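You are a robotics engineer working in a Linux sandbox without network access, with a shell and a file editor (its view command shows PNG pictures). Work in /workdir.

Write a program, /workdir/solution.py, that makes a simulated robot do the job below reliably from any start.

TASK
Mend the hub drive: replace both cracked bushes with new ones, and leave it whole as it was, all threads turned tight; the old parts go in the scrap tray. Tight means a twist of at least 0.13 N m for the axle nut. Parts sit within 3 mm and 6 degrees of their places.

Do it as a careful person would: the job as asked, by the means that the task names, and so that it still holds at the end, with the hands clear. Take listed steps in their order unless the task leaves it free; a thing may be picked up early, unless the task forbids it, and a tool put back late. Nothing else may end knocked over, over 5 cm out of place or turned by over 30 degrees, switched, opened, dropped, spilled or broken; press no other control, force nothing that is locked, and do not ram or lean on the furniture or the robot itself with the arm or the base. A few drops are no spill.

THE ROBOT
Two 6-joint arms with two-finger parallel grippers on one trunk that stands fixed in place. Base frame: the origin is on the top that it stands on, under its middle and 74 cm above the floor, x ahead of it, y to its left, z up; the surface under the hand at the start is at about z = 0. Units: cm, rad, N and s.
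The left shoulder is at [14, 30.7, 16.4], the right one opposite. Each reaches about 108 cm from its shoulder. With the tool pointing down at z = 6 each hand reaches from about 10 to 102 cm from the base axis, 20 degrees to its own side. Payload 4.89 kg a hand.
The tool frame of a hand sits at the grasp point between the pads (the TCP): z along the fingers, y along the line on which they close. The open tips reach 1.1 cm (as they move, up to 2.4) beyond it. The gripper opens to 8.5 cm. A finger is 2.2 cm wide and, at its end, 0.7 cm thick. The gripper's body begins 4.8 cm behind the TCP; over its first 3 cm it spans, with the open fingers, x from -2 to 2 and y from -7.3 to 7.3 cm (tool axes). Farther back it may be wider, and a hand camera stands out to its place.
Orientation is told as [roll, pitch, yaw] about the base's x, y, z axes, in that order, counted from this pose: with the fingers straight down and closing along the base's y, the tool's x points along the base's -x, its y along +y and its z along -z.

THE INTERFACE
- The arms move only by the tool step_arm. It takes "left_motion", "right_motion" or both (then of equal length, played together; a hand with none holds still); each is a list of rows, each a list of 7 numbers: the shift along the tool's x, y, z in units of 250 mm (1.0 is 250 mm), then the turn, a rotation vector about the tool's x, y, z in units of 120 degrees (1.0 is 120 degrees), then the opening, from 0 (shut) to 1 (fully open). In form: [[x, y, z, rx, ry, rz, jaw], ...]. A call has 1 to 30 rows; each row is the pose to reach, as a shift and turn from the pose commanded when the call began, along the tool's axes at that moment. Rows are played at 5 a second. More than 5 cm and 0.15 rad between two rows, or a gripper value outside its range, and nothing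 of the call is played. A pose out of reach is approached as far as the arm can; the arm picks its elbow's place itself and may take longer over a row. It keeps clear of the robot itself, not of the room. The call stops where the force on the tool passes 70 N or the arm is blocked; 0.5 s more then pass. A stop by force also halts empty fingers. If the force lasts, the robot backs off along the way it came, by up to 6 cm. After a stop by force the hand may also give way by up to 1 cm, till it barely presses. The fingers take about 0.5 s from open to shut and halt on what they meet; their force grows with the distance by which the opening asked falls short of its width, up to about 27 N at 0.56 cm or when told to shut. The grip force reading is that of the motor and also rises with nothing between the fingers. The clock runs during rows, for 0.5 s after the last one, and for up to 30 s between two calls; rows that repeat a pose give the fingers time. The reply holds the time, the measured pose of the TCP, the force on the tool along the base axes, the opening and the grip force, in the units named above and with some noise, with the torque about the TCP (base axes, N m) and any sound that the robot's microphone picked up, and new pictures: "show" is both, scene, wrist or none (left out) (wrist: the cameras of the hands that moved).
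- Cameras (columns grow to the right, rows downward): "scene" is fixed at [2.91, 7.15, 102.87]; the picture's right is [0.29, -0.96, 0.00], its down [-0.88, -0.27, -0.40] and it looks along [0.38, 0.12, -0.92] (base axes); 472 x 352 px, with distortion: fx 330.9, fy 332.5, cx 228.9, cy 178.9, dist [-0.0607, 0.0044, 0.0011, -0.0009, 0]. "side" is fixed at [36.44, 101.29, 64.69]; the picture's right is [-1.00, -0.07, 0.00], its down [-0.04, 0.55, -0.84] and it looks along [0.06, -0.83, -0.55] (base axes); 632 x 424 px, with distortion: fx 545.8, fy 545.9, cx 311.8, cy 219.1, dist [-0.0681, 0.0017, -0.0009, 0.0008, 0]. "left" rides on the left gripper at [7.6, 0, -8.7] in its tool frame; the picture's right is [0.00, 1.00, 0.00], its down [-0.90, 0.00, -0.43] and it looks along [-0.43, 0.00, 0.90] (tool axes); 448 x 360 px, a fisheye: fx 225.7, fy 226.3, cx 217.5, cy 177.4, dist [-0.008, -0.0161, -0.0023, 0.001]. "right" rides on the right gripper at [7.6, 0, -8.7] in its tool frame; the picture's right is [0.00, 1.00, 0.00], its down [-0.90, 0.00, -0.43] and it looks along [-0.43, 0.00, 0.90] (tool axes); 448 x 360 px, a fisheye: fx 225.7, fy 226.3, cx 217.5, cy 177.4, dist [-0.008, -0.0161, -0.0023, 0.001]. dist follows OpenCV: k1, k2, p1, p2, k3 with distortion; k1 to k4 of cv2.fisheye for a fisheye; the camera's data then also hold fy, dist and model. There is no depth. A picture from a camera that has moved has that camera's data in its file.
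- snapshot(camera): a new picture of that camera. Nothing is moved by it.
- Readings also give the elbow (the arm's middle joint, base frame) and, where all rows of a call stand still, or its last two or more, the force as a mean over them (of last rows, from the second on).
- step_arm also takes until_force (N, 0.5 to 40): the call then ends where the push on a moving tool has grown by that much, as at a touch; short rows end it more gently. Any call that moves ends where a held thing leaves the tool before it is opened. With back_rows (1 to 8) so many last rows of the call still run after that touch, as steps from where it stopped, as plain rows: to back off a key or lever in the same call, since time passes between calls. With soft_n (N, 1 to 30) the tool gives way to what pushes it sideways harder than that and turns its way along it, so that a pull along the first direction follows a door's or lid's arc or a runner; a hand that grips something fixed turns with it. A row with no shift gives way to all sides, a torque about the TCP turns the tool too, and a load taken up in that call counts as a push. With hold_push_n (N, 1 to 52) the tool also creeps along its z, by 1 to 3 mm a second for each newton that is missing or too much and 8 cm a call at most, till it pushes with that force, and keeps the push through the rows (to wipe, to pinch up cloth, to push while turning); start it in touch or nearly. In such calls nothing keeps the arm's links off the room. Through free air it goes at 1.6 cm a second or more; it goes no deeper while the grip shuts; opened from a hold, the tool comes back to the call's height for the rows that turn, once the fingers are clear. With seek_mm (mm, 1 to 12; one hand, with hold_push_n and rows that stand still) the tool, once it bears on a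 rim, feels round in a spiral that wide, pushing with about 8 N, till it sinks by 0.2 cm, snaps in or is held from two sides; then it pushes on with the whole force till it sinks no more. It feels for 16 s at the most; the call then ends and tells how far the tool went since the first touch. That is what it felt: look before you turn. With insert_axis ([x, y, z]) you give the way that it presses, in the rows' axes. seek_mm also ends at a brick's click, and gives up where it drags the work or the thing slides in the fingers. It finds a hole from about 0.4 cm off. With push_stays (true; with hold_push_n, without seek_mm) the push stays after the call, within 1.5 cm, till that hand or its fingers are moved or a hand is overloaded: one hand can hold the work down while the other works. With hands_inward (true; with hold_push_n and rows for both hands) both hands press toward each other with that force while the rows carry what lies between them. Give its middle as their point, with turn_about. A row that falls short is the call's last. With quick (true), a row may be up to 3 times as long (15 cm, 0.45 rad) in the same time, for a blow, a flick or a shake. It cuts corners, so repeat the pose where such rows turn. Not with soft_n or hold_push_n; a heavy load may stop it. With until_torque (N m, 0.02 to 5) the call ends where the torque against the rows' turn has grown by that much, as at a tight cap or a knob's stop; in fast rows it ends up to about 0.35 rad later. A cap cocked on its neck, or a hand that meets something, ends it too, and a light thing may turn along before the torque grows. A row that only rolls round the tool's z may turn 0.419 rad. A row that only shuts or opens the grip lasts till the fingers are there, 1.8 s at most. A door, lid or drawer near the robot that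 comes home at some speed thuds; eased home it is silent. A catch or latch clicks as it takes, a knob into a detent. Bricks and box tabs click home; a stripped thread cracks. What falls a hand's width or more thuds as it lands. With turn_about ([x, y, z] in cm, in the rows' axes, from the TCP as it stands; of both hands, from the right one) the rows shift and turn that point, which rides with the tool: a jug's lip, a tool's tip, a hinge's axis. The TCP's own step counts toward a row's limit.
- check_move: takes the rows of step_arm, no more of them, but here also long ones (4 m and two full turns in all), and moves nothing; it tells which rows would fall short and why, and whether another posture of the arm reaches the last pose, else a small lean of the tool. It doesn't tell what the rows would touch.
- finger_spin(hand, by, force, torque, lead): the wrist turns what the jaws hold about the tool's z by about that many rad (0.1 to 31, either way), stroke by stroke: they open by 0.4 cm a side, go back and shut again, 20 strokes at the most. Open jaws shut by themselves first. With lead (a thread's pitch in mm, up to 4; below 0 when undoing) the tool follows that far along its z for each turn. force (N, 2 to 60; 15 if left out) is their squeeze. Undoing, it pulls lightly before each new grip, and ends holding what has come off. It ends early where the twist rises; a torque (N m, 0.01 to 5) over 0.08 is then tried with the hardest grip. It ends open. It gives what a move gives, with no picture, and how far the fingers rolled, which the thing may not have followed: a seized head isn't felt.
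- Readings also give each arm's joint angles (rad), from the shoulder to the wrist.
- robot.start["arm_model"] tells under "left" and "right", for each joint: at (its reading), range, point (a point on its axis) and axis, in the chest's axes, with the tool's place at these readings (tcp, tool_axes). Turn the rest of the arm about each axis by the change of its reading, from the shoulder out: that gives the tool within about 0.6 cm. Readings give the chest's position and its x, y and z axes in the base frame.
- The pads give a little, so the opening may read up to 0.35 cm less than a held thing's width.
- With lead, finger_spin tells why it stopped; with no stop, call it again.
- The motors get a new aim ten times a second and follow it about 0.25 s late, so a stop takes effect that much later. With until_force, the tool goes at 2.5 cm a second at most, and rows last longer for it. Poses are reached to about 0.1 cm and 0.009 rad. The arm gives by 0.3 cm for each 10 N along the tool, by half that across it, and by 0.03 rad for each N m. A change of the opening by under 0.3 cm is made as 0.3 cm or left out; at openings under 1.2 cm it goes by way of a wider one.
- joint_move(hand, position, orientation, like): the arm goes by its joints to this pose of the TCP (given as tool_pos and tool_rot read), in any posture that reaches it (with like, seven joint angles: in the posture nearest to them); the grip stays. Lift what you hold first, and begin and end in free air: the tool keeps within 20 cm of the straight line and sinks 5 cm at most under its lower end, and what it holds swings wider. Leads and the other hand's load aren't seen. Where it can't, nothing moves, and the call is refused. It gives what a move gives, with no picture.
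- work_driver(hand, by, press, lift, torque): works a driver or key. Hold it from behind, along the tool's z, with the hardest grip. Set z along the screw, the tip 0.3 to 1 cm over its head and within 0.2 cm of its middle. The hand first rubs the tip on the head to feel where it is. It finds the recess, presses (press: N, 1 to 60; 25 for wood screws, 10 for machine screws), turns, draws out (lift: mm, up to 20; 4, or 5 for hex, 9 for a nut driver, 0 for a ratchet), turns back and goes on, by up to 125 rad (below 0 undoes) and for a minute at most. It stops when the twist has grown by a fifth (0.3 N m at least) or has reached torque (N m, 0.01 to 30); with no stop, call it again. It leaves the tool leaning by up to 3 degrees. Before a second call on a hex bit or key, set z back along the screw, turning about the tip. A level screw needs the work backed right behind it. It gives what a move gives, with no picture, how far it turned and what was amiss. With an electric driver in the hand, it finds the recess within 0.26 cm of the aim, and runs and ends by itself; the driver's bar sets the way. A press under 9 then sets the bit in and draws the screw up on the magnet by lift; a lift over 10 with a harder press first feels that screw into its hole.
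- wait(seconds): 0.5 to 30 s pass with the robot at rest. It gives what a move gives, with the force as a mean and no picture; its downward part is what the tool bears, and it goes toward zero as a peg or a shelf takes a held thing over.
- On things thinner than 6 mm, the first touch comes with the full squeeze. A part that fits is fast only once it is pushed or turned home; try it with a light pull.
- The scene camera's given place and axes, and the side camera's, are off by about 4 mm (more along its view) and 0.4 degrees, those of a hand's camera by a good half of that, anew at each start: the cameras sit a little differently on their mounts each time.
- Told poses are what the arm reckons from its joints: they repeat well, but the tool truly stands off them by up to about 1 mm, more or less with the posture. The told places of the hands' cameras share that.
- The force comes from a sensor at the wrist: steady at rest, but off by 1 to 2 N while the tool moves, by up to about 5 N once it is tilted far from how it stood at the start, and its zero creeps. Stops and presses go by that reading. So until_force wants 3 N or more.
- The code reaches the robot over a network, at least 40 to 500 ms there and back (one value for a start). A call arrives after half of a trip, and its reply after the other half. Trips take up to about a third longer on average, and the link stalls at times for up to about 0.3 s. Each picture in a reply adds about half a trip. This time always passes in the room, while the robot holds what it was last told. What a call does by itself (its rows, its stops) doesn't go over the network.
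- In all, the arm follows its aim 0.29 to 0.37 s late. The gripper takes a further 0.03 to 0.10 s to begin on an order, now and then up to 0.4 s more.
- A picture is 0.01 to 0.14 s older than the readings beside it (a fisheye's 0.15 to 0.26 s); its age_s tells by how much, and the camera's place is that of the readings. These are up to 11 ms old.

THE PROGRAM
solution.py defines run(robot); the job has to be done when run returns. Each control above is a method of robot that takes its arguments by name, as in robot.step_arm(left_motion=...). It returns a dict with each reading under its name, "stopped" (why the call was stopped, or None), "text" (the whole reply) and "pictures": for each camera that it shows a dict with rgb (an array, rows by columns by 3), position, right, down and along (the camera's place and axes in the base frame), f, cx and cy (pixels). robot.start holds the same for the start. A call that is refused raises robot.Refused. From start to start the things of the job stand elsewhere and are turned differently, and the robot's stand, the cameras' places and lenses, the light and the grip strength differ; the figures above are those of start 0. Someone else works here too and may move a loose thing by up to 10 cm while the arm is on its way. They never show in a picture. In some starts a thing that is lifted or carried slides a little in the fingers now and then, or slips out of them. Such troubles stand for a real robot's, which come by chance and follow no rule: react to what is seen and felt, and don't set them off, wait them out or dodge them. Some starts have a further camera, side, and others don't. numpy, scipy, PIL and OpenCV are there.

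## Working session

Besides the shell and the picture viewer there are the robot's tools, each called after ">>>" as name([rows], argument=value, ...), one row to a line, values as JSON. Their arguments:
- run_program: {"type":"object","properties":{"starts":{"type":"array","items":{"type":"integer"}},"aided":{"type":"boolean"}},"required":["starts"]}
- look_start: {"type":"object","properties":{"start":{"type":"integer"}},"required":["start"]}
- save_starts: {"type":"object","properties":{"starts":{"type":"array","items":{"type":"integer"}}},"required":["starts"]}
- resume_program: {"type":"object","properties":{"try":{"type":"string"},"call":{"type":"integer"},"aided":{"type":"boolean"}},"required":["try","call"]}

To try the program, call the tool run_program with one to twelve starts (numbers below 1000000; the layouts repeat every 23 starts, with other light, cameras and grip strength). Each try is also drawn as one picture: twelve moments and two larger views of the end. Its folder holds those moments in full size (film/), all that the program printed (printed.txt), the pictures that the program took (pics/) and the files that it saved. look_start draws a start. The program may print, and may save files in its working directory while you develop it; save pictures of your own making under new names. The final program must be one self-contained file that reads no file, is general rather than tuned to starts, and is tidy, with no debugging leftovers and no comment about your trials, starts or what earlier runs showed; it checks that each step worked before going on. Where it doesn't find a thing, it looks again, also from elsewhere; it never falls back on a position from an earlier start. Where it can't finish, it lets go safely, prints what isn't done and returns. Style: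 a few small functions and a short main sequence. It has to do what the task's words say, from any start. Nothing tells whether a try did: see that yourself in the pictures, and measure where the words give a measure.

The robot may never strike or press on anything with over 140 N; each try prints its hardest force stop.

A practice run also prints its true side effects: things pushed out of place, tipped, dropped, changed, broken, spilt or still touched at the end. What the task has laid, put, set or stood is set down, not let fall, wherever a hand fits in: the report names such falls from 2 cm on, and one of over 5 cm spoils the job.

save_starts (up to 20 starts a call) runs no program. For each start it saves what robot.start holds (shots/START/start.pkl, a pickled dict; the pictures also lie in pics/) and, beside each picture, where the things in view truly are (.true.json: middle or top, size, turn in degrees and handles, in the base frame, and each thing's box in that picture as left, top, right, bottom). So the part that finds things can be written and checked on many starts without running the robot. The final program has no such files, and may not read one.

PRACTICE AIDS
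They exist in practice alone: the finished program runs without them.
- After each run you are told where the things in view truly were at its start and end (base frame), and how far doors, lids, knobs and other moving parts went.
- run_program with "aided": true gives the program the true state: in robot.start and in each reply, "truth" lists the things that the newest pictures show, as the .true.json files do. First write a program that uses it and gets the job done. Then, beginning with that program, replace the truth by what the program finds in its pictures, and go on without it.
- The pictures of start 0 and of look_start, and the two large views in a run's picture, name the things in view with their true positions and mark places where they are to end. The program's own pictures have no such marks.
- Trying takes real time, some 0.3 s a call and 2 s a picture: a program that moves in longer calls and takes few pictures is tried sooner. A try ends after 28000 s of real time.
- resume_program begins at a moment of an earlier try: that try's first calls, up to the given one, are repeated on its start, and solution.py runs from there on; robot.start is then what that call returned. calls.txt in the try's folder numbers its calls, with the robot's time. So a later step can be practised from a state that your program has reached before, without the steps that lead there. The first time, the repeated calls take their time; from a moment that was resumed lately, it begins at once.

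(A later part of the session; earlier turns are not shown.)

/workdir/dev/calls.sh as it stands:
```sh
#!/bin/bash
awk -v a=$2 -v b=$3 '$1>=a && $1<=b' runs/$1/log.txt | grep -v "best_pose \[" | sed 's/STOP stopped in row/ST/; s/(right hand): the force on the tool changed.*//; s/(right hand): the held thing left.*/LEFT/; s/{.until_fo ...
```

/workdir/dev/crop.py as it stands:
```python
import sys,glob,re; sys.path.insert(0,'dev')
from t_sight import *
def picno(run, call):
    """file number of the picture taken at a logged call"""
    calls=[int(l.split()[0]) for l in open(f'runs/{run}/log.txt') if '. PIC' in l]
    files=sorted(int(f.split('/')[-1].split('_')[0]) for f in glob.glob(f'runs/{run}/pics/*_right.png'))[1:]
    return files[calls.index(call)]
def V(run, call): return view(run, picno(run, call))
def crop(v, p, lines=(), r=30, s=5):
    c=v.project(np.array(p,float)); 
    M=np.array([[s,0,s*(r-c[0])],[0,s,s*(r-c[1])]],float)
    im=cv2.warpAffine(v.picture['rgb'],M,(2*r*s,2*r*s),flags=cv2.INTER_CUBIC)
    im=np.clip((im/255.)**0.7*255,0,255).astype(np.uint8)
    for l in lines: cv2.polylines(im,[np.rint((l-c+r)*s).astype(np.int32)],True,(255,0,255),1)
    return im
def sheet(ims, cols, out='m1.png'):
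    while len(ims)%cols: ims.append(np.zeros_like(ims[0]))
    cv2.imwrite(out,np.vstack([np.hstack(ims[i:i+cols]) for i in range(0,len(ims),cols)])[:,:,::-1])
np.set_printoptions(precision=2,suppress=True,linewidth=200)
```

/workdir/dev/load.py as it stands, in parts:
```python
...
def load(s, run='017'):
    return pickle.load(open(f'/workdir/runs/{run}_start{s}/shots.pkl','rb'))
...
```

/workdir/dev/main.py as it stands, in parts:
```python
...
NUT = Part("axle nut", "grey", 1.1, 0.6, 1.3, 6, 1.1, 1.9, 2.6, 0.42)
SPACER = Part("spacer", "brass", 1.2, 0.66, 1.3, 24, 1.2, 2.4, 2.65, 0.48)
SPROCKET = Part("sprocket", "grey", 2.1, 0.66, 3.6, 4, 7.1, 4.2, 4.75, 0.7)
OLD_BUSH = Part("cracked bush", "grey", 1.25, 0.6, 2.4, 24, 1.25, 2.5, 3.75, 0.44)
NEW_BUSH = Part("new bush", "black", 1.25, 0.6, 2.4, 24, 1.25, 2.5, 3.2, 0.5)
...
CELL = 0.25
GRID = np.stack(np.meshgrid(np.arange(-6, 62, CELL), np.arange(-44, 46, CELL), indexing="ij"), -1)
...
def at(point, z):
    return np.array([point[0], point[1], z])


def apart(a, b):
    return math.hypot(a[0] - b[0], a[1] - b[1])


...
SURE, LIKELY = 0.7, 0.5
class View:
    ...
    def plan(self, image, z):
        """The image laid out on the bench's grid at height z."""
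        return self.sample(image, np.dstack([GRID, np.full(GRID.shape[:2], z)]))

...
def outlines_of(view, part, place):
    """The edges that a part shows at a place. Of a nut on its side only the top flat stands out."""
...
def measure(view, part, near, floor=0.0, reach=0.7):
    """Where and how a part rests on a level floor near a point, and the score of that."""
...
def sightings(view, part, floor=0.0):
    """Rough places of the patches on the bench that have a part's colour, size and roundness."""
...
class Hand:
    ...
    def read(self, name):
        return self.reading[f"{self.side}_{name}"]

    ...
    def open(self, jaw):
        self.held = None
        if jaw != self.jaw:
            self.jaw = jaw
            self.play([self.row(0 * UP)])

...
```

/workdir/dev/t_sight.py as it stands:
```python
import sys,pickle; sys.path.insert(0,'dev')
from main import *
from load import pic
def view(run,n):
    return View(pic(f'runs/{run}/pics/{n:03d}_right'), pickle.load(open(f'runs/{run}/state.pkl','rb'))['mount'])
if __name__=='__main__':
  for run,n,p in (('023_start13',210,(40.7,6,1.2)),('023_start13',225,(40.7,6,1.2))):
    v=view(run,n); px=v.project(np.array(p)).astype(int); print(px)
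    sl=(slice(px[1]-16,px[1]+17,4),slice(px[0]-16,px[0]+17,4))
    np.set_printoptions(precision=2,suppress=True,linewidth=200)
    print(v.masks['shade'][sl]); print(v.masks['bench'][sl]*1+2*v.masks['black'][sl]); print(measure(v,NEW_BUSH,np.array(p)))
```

```bash
cd /workdir && for s in 8 11 19; do echo == $s; grep "TEST\|RESULT\|left the tool" runs/029_start$s/log.txt | cut -c1-110 | sed 's/  */ /g'; done
```

```text
== 8
 119 254 TEST axle nut [41.75 -0.25] from axis 10.7
 159 320 RESULT axl 0.1 66s
 196 393 TEST spacer [27.5 11.25] from axis 9.2
 256 500 RESULT spa 0.6 107s
 293 572 TEST new bush [20.75 1.75] from axis 10.8
 303 589 RESULT new 0.0 17s
 340 664 TEST axle nut [48. -7.25] from axis 19.4
 412 877 RESULT FAIL no axle nut is to be found within reach
 442 944 TEST spacer [24.75 10.75] from axis 10.3
 470 995 RESULT spa 0.1 51s
 507 1069 TEST new bush [26.25 -5. ] from axis 9.5
 557 1131 RESULT new 18.1 62s
 641 1364 RESULT FAIL no axle nut is to be found within reach
 675 1446 TEST spacer [28. -7.5] from axis 11.0
 717 1518 RESULT spa 0.1 73s
 754 1591 TEST new bush [42. -0.5] from axis 11.1
 764 1614 RESULT new 0.1 22s
== 11
 133 272 TEST axle nut [36.5 15. ] from axis 13.0
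 158 311 RESULT axl 0.0 39s
 162 319 . r [43.46, 6.78, 11.9] [-0.005, 0.004, -0.342] F [-0.1, 0.7, 0.0] Tz 0.01 gap 0.0 {'until_force'
 162 319 RESULT FAIL 
 192 372 TEST spacer [15. -6.25] from axis 18.9
 205 388 RESULT spa 0.3 17s
 207 390 . r [14.9, -5.98, 12.77] [-0.004, 0.003, 2.094] F [0.3, -0.1, -0.4] Tz 0.01 gap 0.0 STOP stopped 
 207 390 RESULT FAIL 
 237 446 TEST new bush [39.25 -4.5 ] from axis 10.8
 247 463 RESULT new 0.1 17s
 284 536 TEST axle nut [ 16.25 -14. ] from axis 22.9
 451 898 RESULT FAIL the axle nut can't be taken up
 475 934 . r [17.87, -0.71, 17.53] [-0.007, 0.0, -0.368] F [0.0, 0.2, 0.1] Tz -0.02 gap 0.0 STOP stopped in
 475 934 RESULT FAIL 
 506 992 TEST new bush [40. 6.75] from axis 9.3
 516 1006 RESULT new 11.1 15s
 703 1395 RESULT FAIL the axle nut can't be taken up
 726 1427 . r [15.07, -7.98, 10.44] [0.0, -0.003, 1.046] F [-0.3, 0.0, -0.1] Tz -0.03 gap 0.0 STOP stopped i
 726 1427 RESULT FAIL 
 757 1486 TEST new bush [35. -5.] from axis 8.8
 767 1502 RESULT new 0.2 16s
== 19
 130 269 TEST axle nut [22.75 1.25] from axis 11.0
 154 302 RESULT axl 0.1 34s
 191 374 TEST spacer [27.25 33.25] from axis 25.6
 201 391 RESULT spa 0.1 17s
 238 464 TEST new bush [36.25 16.75] from axis 10.0
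 262 500 RESULT new 0.2 37s
 325 593 TEST axle nut [30.75 35.75] from axis 27.8
 335 609 RESULT axl 0.0 16s
 372 681 TEST spacer [39.75 14.25] from axis 10.4
 400 732 RESULT spa 0.1 50s
 441 815 TEST new bush [15.75 16. ] from axis 17.7
 451 831 RESULT new 34.6 16s
 488 904 TEST axle nut [25.75 18. ] from axis 11.5
 680 1261 RESULT FAIL the axle nut can't be taken up
 710 1316 TEST spacer [43.25 8.75] from axis 11.8
 724 1341 . r [31.36, 20.98, 17.51] [-0.002, 0.298, 2.805] F [0.4, 0.3, 0.2] Tz -0.02 gap 0.0 STOP stopped
 724 1341 RESULT FAIL 
 754 1398 TEST new bush [48. 33.25] from axis 30.2
 792 1420 RESULT new 0.1 23s
```

```bash
cd /workdir && dev/calls.sh 029_start11 284 330 | grep -v "\. r.*[0-9] $\|> \(pick\|find\|seen\|set_down\)\|PIC\|tray_in" | cut -c1-130 | head -44; echo ....; dev/calls.sh 029_start19 488 560 | grep -v "\. r.*[0-9] $\|> \(pick\|find\|seen\|set_down\)\|PIC\|tray_in" | cut -c1-130 | head -50
```

```text
 284 536 TEST axle nut [ 16.25 -14. ] from axis 22.9
 284 536 > fetch axle nut
 284 536 > rummage axle nut [ 18.5 -13.75 1.8 ] 2.15
 287 541 . TRUE axle nut (16.2, -14.0, 0.7) -5.0 180
 291 550 < rummage [Pl([ 16.14 -14.25 2.8 ],0.70,False),Pl([ 16.27 -19.39 3.1 ],1.62,True),Pl([15.36 -6.76 2.8 ],0.80,False),Pl([ 
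 292 550 < best_pose Po([ 16.64 -13.83 4.92],0.70,0.30)
 295 566 < find Pl([ 15.93 -14.23 2.8 ],0.46,False)
 296 566 < best_pose Po([ 15.97 -13.58 4.92],1.51,0.30)
 299 573 fit axle nut [Pl([ 16.11 -14.51 2.8 ],0.41,False),0.70] from Pl([ 15.93 -14.23 2.8 ],0.46,False)
 301 577 > take_hold axle nut Pl([ 16.11 -14.51 2.8 ],0.41,False)
 303 579 < take_hold False
 303 579 < pick False
 303 579 > rummage axle nut [ 18.5 -13.75 1.8 ] 2.15
 312 598 < rummage [Pl([ 16.16 -14.21 2.8 ],0.60,False),Pl([ 16.27 -19.37 3.1 ],0.54,True),Pl([15.19 -7.29 2.8 ],0.82,False),Pl([ 
 313 598 < best_pose Po([ 16.11 -13.56 4.92],1.65,0.30)
 316 612 < find Pl([ 16.2 -14.32 2.8 ],0.54,False)
 317 612 < best_pose Po([ 16.19 -13.67 4.92],1.59,0.30)
 320 618 fit axle nut [Pl([ 16.13 -14.55 2.8 ],0.48,False),0.67] from Pl([ 16.2 -14.32 2.8 ],0.54,False)
 322 622 > take_hold axle nut Pl([ 16.13 -14.55 2.8 ],0.48,False)
 324 624 < take_hold False
 324 624 < pick False
 324 624 > rummage axle nut [ 18.5 -13.75 1.8 ] 2.15
....
 488 904 TEST axle nut [25.75 18. ] from axis 11.5
 488 904 > fetch axle nut
 489 904 < best_pose Po([33.25 20.75 2.6 ],1.05,0)
 491 907 . TRUE axle nut (25.7, 18.1, 0.7) 131.0 0
 491 907 < seen []
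 491 907 > survey [0. 0. 0.]
 501 922 < seen []
 501 922 > rummage axle nut [31.5 7.99 0. ] 8.00
 507 934 < rummage []
 507 934 > rummage axle nut [38.25 30.75 1.8 ] 2.15
 514 967 < rummage [Pl([40.8 28.58 3.1 ],1.76,True),Pl([36. 28.24 3.1 ],2.56,True),Pl([35.95 33.34 3.1 ],0.70,True),Pl([40.99 33.2
 515 967 . check right hand would fall short: row 3, 4 (row 3: joint 3 at its end (1 is at the shoulder); short by 1.7 cm and 0
 516 967 . check right hand would fall short: row 3, 4 (row 3: joint 3 at its end (1 is at the shoulder); short by 2.3 cm and 4
 517 967 . check right hand would fall short: row 3, 4 (row 3: joint 6 at its end (1 is at the shoulder); short by 0.6 cm and 0
 518 967 < best_pose Po([41.01 27.5 4.93],1.76,-0.35)
 521 983 < seen []
 522 983 < best_pose Po([34.97 28.92 4.71],2.56,0.85)
 524 987 < find Pl([35.69 28.4 3.1 ],2.54,True)
 525 987 < best_pose Po([34.68 29.09 4.71],2.54,0.85)
 528 993 fit axle nut [Pl([35.83 28.29 3.1 ],2.48,True),0.46] from Pl([35.69 28.4 3.1 ],2.54,True)
 528 993 < pick False
 528 993 > rummage axle nut [38.25 30.75 1.8 ] 2.15
 539 1007 < rummage [Pl([35.84 32.99 3.1 ],2.62,True),Pl([40.56 33.12 3.1 ],2.56,True),Pl([40.59 28.33 3.1 ],2.72,True),Pl([35.93 
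 540 1007 . check right hand would fall short: row 4 (row 4: the arm would meet the robot's body; short by 12.2 cm and 0.017 rad
 541 1007 . check right hand would fall short: row 2, 3, 4 (row 2: joint 3 at its end (1 is at the shoulder); short by 0.9 cm an
 542 1007 < best_pose Po([36.79 32.45 4.93],2.62,-0.35)
 545 1020 < seen []
 546 1020 < best_pose Po([39.53 33.79 4.71],2.56,0.85)
 548 1024 < find Pl([40.72 33.51 3.1 ],3.76,True)
 549 1024 < best_pose Po([39.72 32.8 4.71],3.76,0.85)
 551 1032 . r [40.26, 33.6, 12.36] [-0.003, 0.869, -2.529] F [1.8, 0.3, -0.8] Tz 0.06 gap 3.61 uf6 ST 5 (right hand): the arm was 
 551 1032 < pick False
 551 1032 > rummage axle nut [38.25 30.75 1.8 ] 2.15
```

```bash
cd /workdir && dev/calls.sh 029_start8 340 412 | grep -v "\. r.*[0-9] $\|> \(pick\|find\|seen\|set_down\)\|tray_in" | cut -c1-130 | head -60 | tr '\n' ';'; cat > dev/t1.py <<'EOF'
import sys; sys.path.insert(0,'dev')
from crop import *
ims=[]
p=(48,-7.4,.65)
L=open('runs/029_start8/log.txt').read().split('TEST axle nut')[2]
calls=[int(l.split()[0]) for l in L.split('\n') if '. PIC' in l]
for c in [calls[i] for i in (0,1,2,4,11,12,21,22)]:
    v=V('029_start8',c)
    pl,sc=measure(v,NUT,np.array(p),0,0.5)
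    print(c,pl,round(sc,2),sightings(v,NUT))
    ims.append(crop(v,p,[l for l,_ in outlines_of(v,NUT,pl)],50,3))
sheet(ims,4)
EOF
python dev/t1.py
```

```text
 340 664 TEST axle nut [48. -7.25] from axis 19.4; 340 664 > fetch axle nut; 341 664 < best_pose Po([38.75 -9.75 2.6 ],2.09,0); 343 669 . PIC 343; 343 669 . TRUE axle nut (48.0, -7.4, 0.7) 116.0 0; 343 669 < seen []; 343 669 > survey [0. 0. 0.]; 347 678 . PIC 347; 349 681 . PIC 349; 351 683 . PIC 351; 353 686 . PIC 353; 353 686 < seen []; 353 686 > rummage axle nut [31.49 2.96 0. ] 9.85; 355 690 . PIC 355; 357 695 . PIC 357; 359 699 . PIC 359; 359 699 < rummage []; 359 699 > rummage axle nut [28.45 23.56 0. ] 0.40; 362 722 . PIC 362; 364 727 . PIC 364; 366 732 . PIC 366; 366 732 < rummage []; 366 732 > survey [-5. -5. 0.]; 370 750 . PIC 370; 372 754 . PIC 372; 374 756 . PIC 374; 376 759 . PIC 376; 376 759 < seen []; 376 759 > rummage axle nut [31.49 2.96 0. ] 9.85; 378 762 . PIC 378; 380 767 . PIC 380; 382 772 . PIC 382; 382 772 < rummage []; 382 772 > rummage axle nut [28.27 23.45 0. ] 0.40; 385 795 . PIC 385; 387 800 . PIC 387; 389 804 . PIC 389; 389 804 < rummage []; 389 804 > survey [ 4. 14. 0.]; 393 824 . PIC 393; 395 827 . PIC 395; 397 829 . PIC 397; 399 832 . PIC 399; 399 832 < seen []; 399 832 > rummage axle nut [31.49 2.96 0. ] 9.85; 401 836 . PIC 401; 403 841 . PIC 403; 405 845 . PIC 405; 405 845 < rummage []; 405 845 > rummage axle nut [28.61 23.46 0. ] 0.40; 408 867 . PIC 408; 410 872 . PIC 410; 412 877 . PIC 412; 412 877 < rummage []; 412 877 ! find Lost no axle nut is to be found within reach; 412 877 ! pick Lost no axle nut is to be found within reach; 412 877 ! fetch Lost no axle nut is to be found within reach; 412 877 RESULT FAIL no axle nut is to be found within reach; 412 877 > survey [0. 0. 0.];343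 Place(middle=array([48.07, -7.34,  0.65]), yaw=np.float64(0.7400000000000001), lying=False) 0.92 []
347 Place(middle=array([48.14, -7.45,  0.65]), yaw=np.float64(0.30000000000000004), lying=False) 0.79 [array([ 40.3 , -41.67,   0.65])]
349 Place(middle=array([48.15, -7.6 ,  0.65]), yaw=np.float64(0.8400000000000001), lying=False) 0.43 [array([17.36,  4.37,  0.65])]
353 Place(middle=array([48.25, -7.42,  0.65]), yaw=np.float64(0.5), lying=False) 0.68 []
370 Place(middle=array([47.51, -8.26,  0.95]), yaw=np.float64(0.48), lying=True) 0.78 [array([ 40.62, -41.84,   0.65])]
372 Place(middle=array([47.21, -7.95,  0.95]), yaw=np.float64(2.4600000000000004), lying=True) 0.6 []
393 Place(middle=array([48.1 , -7.52,  0.65]), yaw=np.float64(0.44000000000000006), lying=False) 0.84 []
395 Place(middle=array([48.24, -8.24,  0.95]), yaw=np.float64(1.84), lying=True) 0.33 []
```

View /workdir/m1.png

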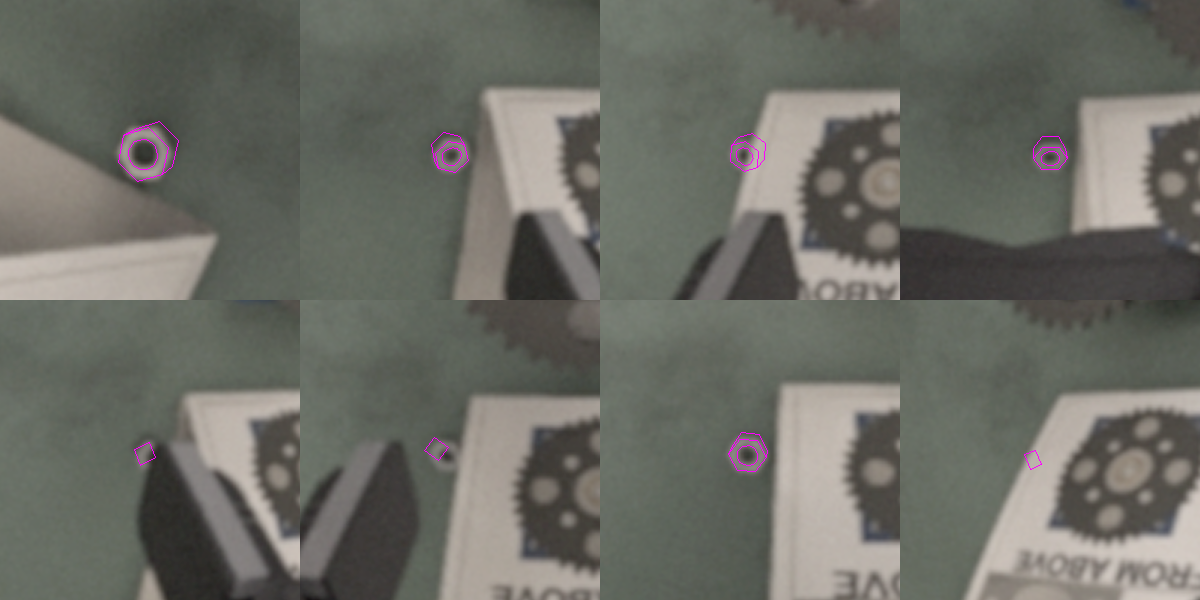

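```bash
cd /workdir && cat > dev/mkset.py <<'EOF'
import sys; sys.path.insert(0,'dev')
from crop import *
data=[]
for d in sorted(glob.glob('runs/02[036789]_start*')):
    run=d[5:]; cur={}; L=open(d+'/log.txt').read().split('\n'); holding=False
    files=sorted(int(f.split('/')[-1].split('_')[0]) for f in glob.glob(f'{d}/pics/*_right.png'))[1:]
    k=-1; allpos={}
    for i,l in enumerate(L):
        if '> take_hold' in l:
            p=np.array(re.search(r'\[(.*?)\]',l)[1].split(),float)
            cur={key:v for key,v in cur.items() if apart(key[1],p)>2}
        if '. PIC' in l:
            k+=1; j=i+1
            while ' TRUE ' in L[j]:
                m=re.search(r'TRUE ([a-z ]+) \(([-\d.]+), ([-\d.]+), ([-\d.]+)\) ([-\d.]+) (\d+)',L[j]); j+=1
                p=tuple(map(float,m.groups()[1:4]))
                if 'bush' not in m[1]: cur={key:v for key,v in cur.items() if key[0]!=m[1]}
                cur={key:v for key,v in cur.items() if apart(key[1],p)>1.5 or key[0]!=m[1]}
                if p[2]<2.5 or m[1]=='chain sprocket': cur[(m[1],p)]=int(m[6])
            z=[x for x in L[:i] if ' . r [' in x][-1]; z=float(z.split('[')[1].split(']')[0].split(',')[2])
            if z>25 or (run[:3]>='027' and z>16): data.append((run,files[k],z,dict(cur)))
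print(len(data)); pickle.dump(data,open('dev/set.pkl','wb'))
EOF
python dev/mkset.py; cat > dev/evset.py <<'EOF'
import sys,time; sys.path.insert(0,'dev')
from crop import *
import main, collections, multiprocessing as mp
exec(open('dev/cand.py').read())
data=pickle.load(open('dev/set.pkl','rb'))[::int(sys.argv[1])]
N={'axle nut':NUT,'axle spacer':SPACER,'new bush':NEW_BUSH,'cracked bush':OLD_BUSH,'chain sprocket':SPROCKET}
def one(item):
    run,n,z,cur=item; v=view(run,n); out=[]
    for name,part in N.items():
        T=[np.array(p) for (k,p) in cur if k==name and p[2]<2.5]
        for meth,fn in METHODS.items():
            pts=fn(v,part); res=[measure(v,part,p,reach=0.4*part.reach) for p in pts]
            res=[pl for pl,s in res if s>SURE]
            out.append((name,meth,len(T),sum(any(apart(t,pl.middle)<0.6 for pl in res) for t in T),len(pts),
               [(run,n,pl) for pl in res if all(apart(t,pl.middle)>2.5 for t in T)],
               [(run,n,t) for t in T if not any(apart(t,pl.middle)<0.6 for pl in res)]))
    return out
if __name__=='__main__':
    cv2.setNumThreads(1)
    R=sum(mp.Pool(2).map(one,data,8),[])
    pickle.dump(R,open('dev/ev.pkl','wb'))
    for name in N:
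        for meth in METHODS:
            r=[x for x in R if x[:2]==(name,meth)]
            print(f'{name:15s}{meth:6s} true',sum(x[2] for x in r),'hit',sum(x[3] for x in r),'cands',sum(x[4] for x in r),'false',sum(len(x[5]) for x in r))
EOF
cat > dev/cand.py <<'EOF'
def new(view, part, floor=0.0):
    z, masks = floor + part.height / 2, view.masks
    def share(mask, inner, outer):
        radii = np.hypot(*np.mgrid[-36:37, -36:37]) * CELL
        kernel = (inner <= radii) & (radii < outer)
        return cv2.filter2D(view.plan(mask, z), -1, kernel / kernel.sum())
    inside = share(masks[part.colour], 0, part.reach)
    around = share(masks["bench"] | masks["red"], part.reach + 0.3, part.reach + 1.2)
    dark = share(masks["shade"] < -0.5, 0, part.reach) > 0.5
    peaks = (inside + around == ndimage.maximum_filter(inside + around, round(2 * part.reach / CELL))) & (inside > 0.45) & (around > 0.45)
    if part is not SPROCKET: peaks &= dark == (part is NEW_BUSH)
    return [at(p, z) for p in GRID[peaks]]
METHODS={'old':main.sightings,'new':new}
EOF
time OMP_NUM_THREADS=1 python dev/evset.py 4
```

```text
1427
axle nut       old    true 270 hit 165 cands 311 false 37
axle nut       new    true 270 hit 189 cands 5619 false 299
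axle spacer    old    true 290 hit 197 cands 243 false 0
axle spacer    new    true 290 hit 196 cands 239 false 0
new bush       old    true 688 hit 500 cands 520 false 0
new bush       new    true 688 hit 528 cands 1625 false 15
cracked bush   old    true 65 hit 47 cands 325 false 86
cracked bush   new    true 65 hit 50 cands 4340 false 152
chain sprocket old    true 108 hit 75 cands 525 false 0
chain sprocket new    true 108 hit 94 cands 1684 false 0
real	7m41.155s
user	14m38.585s
sys	0m30.579s
```

```bash
cd /workdir && cat > dev/t3.py <<'EOF'
import sys,time; sys.path.insert(0,'dev')
from crop import *
import multiprocessing as mp
data=pickle.load(open('dev/set.pkl','rb'))[1::4]
N={'axle nut':NUT,'axle spacer':SPACER,'new bush':NEW_BUSH,'cracked bush':OLD_BUSH,'chain sprocket':SPROCKET}
def one(item):
    run,n,zz,cur=item; view_=view(run,n); out=[]
    for name,part in N.items():
        T=[np.array(p) for (k,p) in cur if k==name and p[2]<2.5]
        z, masks = part.height / 2, view_.masks
        def share(mask, inner, outer):
            radii = np.hypot(*np.mgrid[-36:37, -36:37]) * CELL
            kernel = (inner <= radii) & (radii < outer)
            return cv2.filter2D(view_.plan(mask, z), -1, kernel / kernel.sum())
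        inside = share(masks[part.colour], 0, part.reach)
        around = share(masks["bench"] | masks["red"], part.reach + 0.3, part.reach + 1.2)
        dark = share(masks["shade"] < -0.5, 0, part.reach)
        peaks = (inside + around == ndimage.maximum_filter(inside + around, round(2 * part.reach / CELL))) & (inside > 0.3) & (around > 0.3)
        for p,a,b,c in zip(GRID[peaks],inside[peaks],around[peaks],dark[peaks]):
            out.append((name,run,n,*p,a,b,c,any(apart(t,p)<0.5*part.reach for t in T),apart(p,view_.origin)/view_.origin[2]))
    return out
if __name__=='__main__':
    cv2.setNumThreads(1)
    R=sum(mp.Pool(2).map(one,data,8),[]); pickle.dump(R,open('dev/pk.pkl','wb'))
EOF
time OMP_NUM_THREADS=1 python dev/t3.py; python - <<'EOF'
import pickle,numpy as np,cv2
R=pickle.load(open('/workdir/dev/pk.pkl','rb'))
ims=[]
for name in ('axle nut','new bush','cracked bush','chain sprocket'):
    im=np.full((400,400,3),255,np.uint8)
    for k in range(4,10): cv2.line(im,(int((k/10-.3)*560),0),(int((k/10-.3)*560),399),(220,220,220)); cv2.line(im,(0,399-int((k/10-.3)*560)),(399,399-int((k/10-.3)*560)),(220,220,220))
    for tr in (False,True):
        for r in R:
            if r[0]==name and r[8]==tr and (name=='chain sprocket' or (r[7]>.5)==(name=='new bush')): cv2.circle(im,(int((r[5]-.3)*560),399-int((r[6]-.3)*560)),1+tr,(0,0,255) if tr else (120,120,120),-1)
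    cv2.putText(im,name,(5,390),0,.6,(255,0,0)); ims.append(im)
cv2.imwrite('/workdir/m1.png',np.hstack(ims))
EOF
```

```text
real	1m20.399s
user	2m11.032s
sys	0m24.477s
```

View /workdir/m1.png

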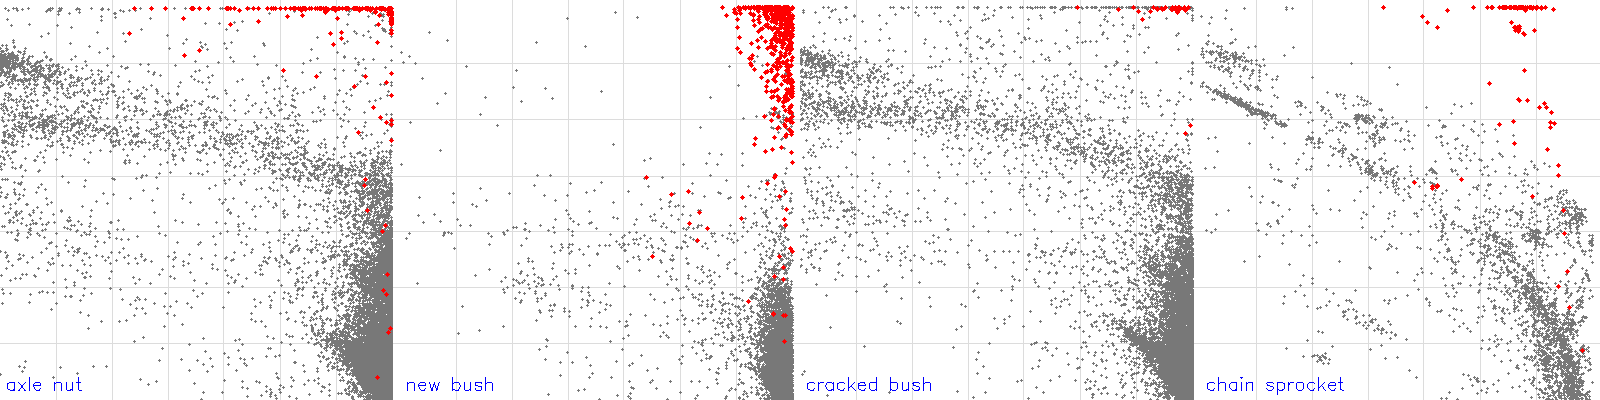

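```bash
cd /workdir && cat > dev/t4.py <<'EOF'
import sys,time; sys.path.insert(0,'dev')
from crop import *
import multiprocessing as mp, collections, main
data={(r,n):c for r,n,z,c in pickle.load(open('dev/set.pkl','rb'))}
N={'axle nut':NUT,'axle spacer':SPACER,'new bush':NEW_BUSH,'cracked bush':OLD_BUSH,'chain sprocket':SPROCKET}
G=collections.defaultdict(list)
for r in pickle.load(open('dev/pk.pkl','rb')):
    if r[5]>0.5 and r[6]+0.25*r[5]>0.85 and (r[0]=='chain sprocket' or (r[7]>.5)==(r[0]=='new bush')): G[r[1:3]].append(r)
def one(key):
    v=view(*key); out=[]
    for r in G[key]:
        part=N[r[0]]; pl,s=measure(v,part,np.array([r[3],r[4],0]),reach=0.4*part.reach)
        near=[(k,apart(p,pl.middle)) for (k,p) in data[key] if p[2]<2.5]
        kind='hit' if any(k==r[0] and d<0.6 for k,d in near) else 'off' if any(k==r[0] and d<2 for k,d in near) else ([k for k,d in near if d<2]+['none'])[0]
        out.append((r,pl,s,kind))
    return out
if __name__=='__main__':
    cv2.setNumThreads(1)
    R=sum(mp.Pool(2).map(one,list(G),8),[]); pickle.dump(R,open('dev/ms.pkl','wb'))
    for name in N:
        for th in (0.85,0.9,0.95,1.0,1.05):
            X=[x for x in R if x[0][0]==name and x[0][6]+0.25*x[0][5]>th]
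            print(name,th,'cands',len(X),dict(collections.Counter(x[3]+'L'*x[1].lying for x in X if x[2]>SURE)))
EOF
time OMP_NUM_THREADS=1 python dev/t4.py
```

```text
axle nut 0.85 cands 1991 {'noneL': 61, 'scrap tray': 3, 'cracked bushL': 10, 'hit': 135, 'scrap trayL': 6, 'cracked bush': 2, 'hitL': 40, 'none': 22}
axle nut 0.9 cands 1535 {'noneL': 49, 'scrap tray': 3, 'cracked bushL': 10, 'hit': 134, 'scrap trayL': 6, 'cracked bush': 2, 'hitL': 40, 'none': 22}
axle nut 0.95 cands 814 {'noneL': 37, 'scrap tray': 3, 'cracked bushL': 9, 'hit': 133, 'scrap trayL': 5, 'cracked bush': 2, 'hitL': 40, 'none': 22}
axle nut 1.0 cands 458 {'scrap tray': 3, 'cracked bushL': 8, 'hit': 133, 'scrap trayL': 5, 'cracked bush': 2, 'noneL': 21, 'hitL': 39, 'none': 22}
axle nut 1.05 cands 340 {'scrap tray': 3, 'cracked bushL': 8, 'hit': 125, 'scrap trayL': 5, 'cracked bush': 2, 'noneL': 6, 'hitL': 39, 'none': 18}
axle spacer 0.85 cands 226 {'hit': 140, 'hitL': 49, 'offL': 10, 'off': 1}
axle spacer 0.9 cands 220 {'hit': 140, 'hitL': 47, 'offL': 10, 'off': 1}
axle spacer 0.95 cands 219 {'hit': 140, 'hitL': 46, 'offL': 10, 'off': 1}
axle spacer 1.0 cands 216 {'hit': 138, 'hitL': 46, 'offL': 10}
axle spacer 1.05 cands 204 {'hit': 134, 'hitL': 39, 'offL': 9}
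new bush 0.85 cands 652 {'hit': 492, 'hitL': 42, 'offL': 2, 'noneL': 2}
new bush 0.9 cands 599 {'hit': 488, 'hitL': 41, 'offL': 2}
new bush 0.95 cands 558 {'hit': 482, 'hitL': 41, 'offL': 2}
new bush 1.0 cands 541 {'hit': 473, 'hitL': 41, 'offL': 2}
new bush 1.05 cands 493 {'hit': 434, 'hitL': 36, 'offL': 2}
cracked bush 0.85 cands 1862 {'hit': 48, 'off': 7, 'axle nut': 82, 'new bushL': 3, 'noneL': 8, 'offL': 4, 'none': 21, 'axle nutL': 1}
cracked bush 0.9 cands 1550 {'hit': 48, 'off': 7, 'axle nut': 82, 'new bushL': 3, 'noneL': 6, 'offL': 4, 'none': 21}
cracked bush 0.95 cands 985 {'hit': 48, 'off': 7, 'axle nut': 82, 'offL': 4, 'noneL': 2, 'new bushL': 2, 'none': 21}
cracked bush 1.0 cands 533 {'hit': 48, 'off': 7, 'axle nut': 80, 'offL': 3, 'new bushL': 2, 'none': 21, 'noneL': 1}
cracked bush 1.05 cands 405 {'hit': 46, 'off': 7, 'axle nut': 78, 'new bushL': 1, 'none': 16, 'noneL': 1}
chain sprocket 0.85 cands 641 {'hit': 93}
chain sprocket 0.9 cands 329 {'hit': 85}
chain sprocket 0.95 cands 179 {'hit': 84}
chain sprocket 1.0 cands 92 {'hit': 82}
chain sprocket 1.05 cands 79 {'hit': 78}
real	1m55.329s
user	3m43.966s
sys	0m0.499s
```

```bash
cd /workdir && cat > dev/t1.py <<'EOF'
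import sys; sys.path.insert(0,'dev')
from crop import *
R=pickle.load(open('dev/ms.pkl','rb'))
X=[x for x in R if x[0][0]=='axle nut' and x[0][6]+0.25*x[0][5]>0.95 and x[2]>SURE and x[3]=='none']
ims=[]
for r,pl,s,k in X[::2][:30]:
    v=view(r[1],r[2]); im=crop(v,pl.middle,[l for l,_ in outlines_of(v,NUT,pl)],30,2)
    cv2.putText(im,f'{s:.2f} {r[6]+.25*r[5]:.2f}',(1,10),0,.4,(255,255,0)); cv2.putText(im,f'{pl.middle[0]:.0f} {pl.middle[1]:.0f}',(1,116),0,.4,(255,255,0)); ims.append(im)
sheet(ims,10)
EOF
python dev/t1.py
```

```text
(no output)
```

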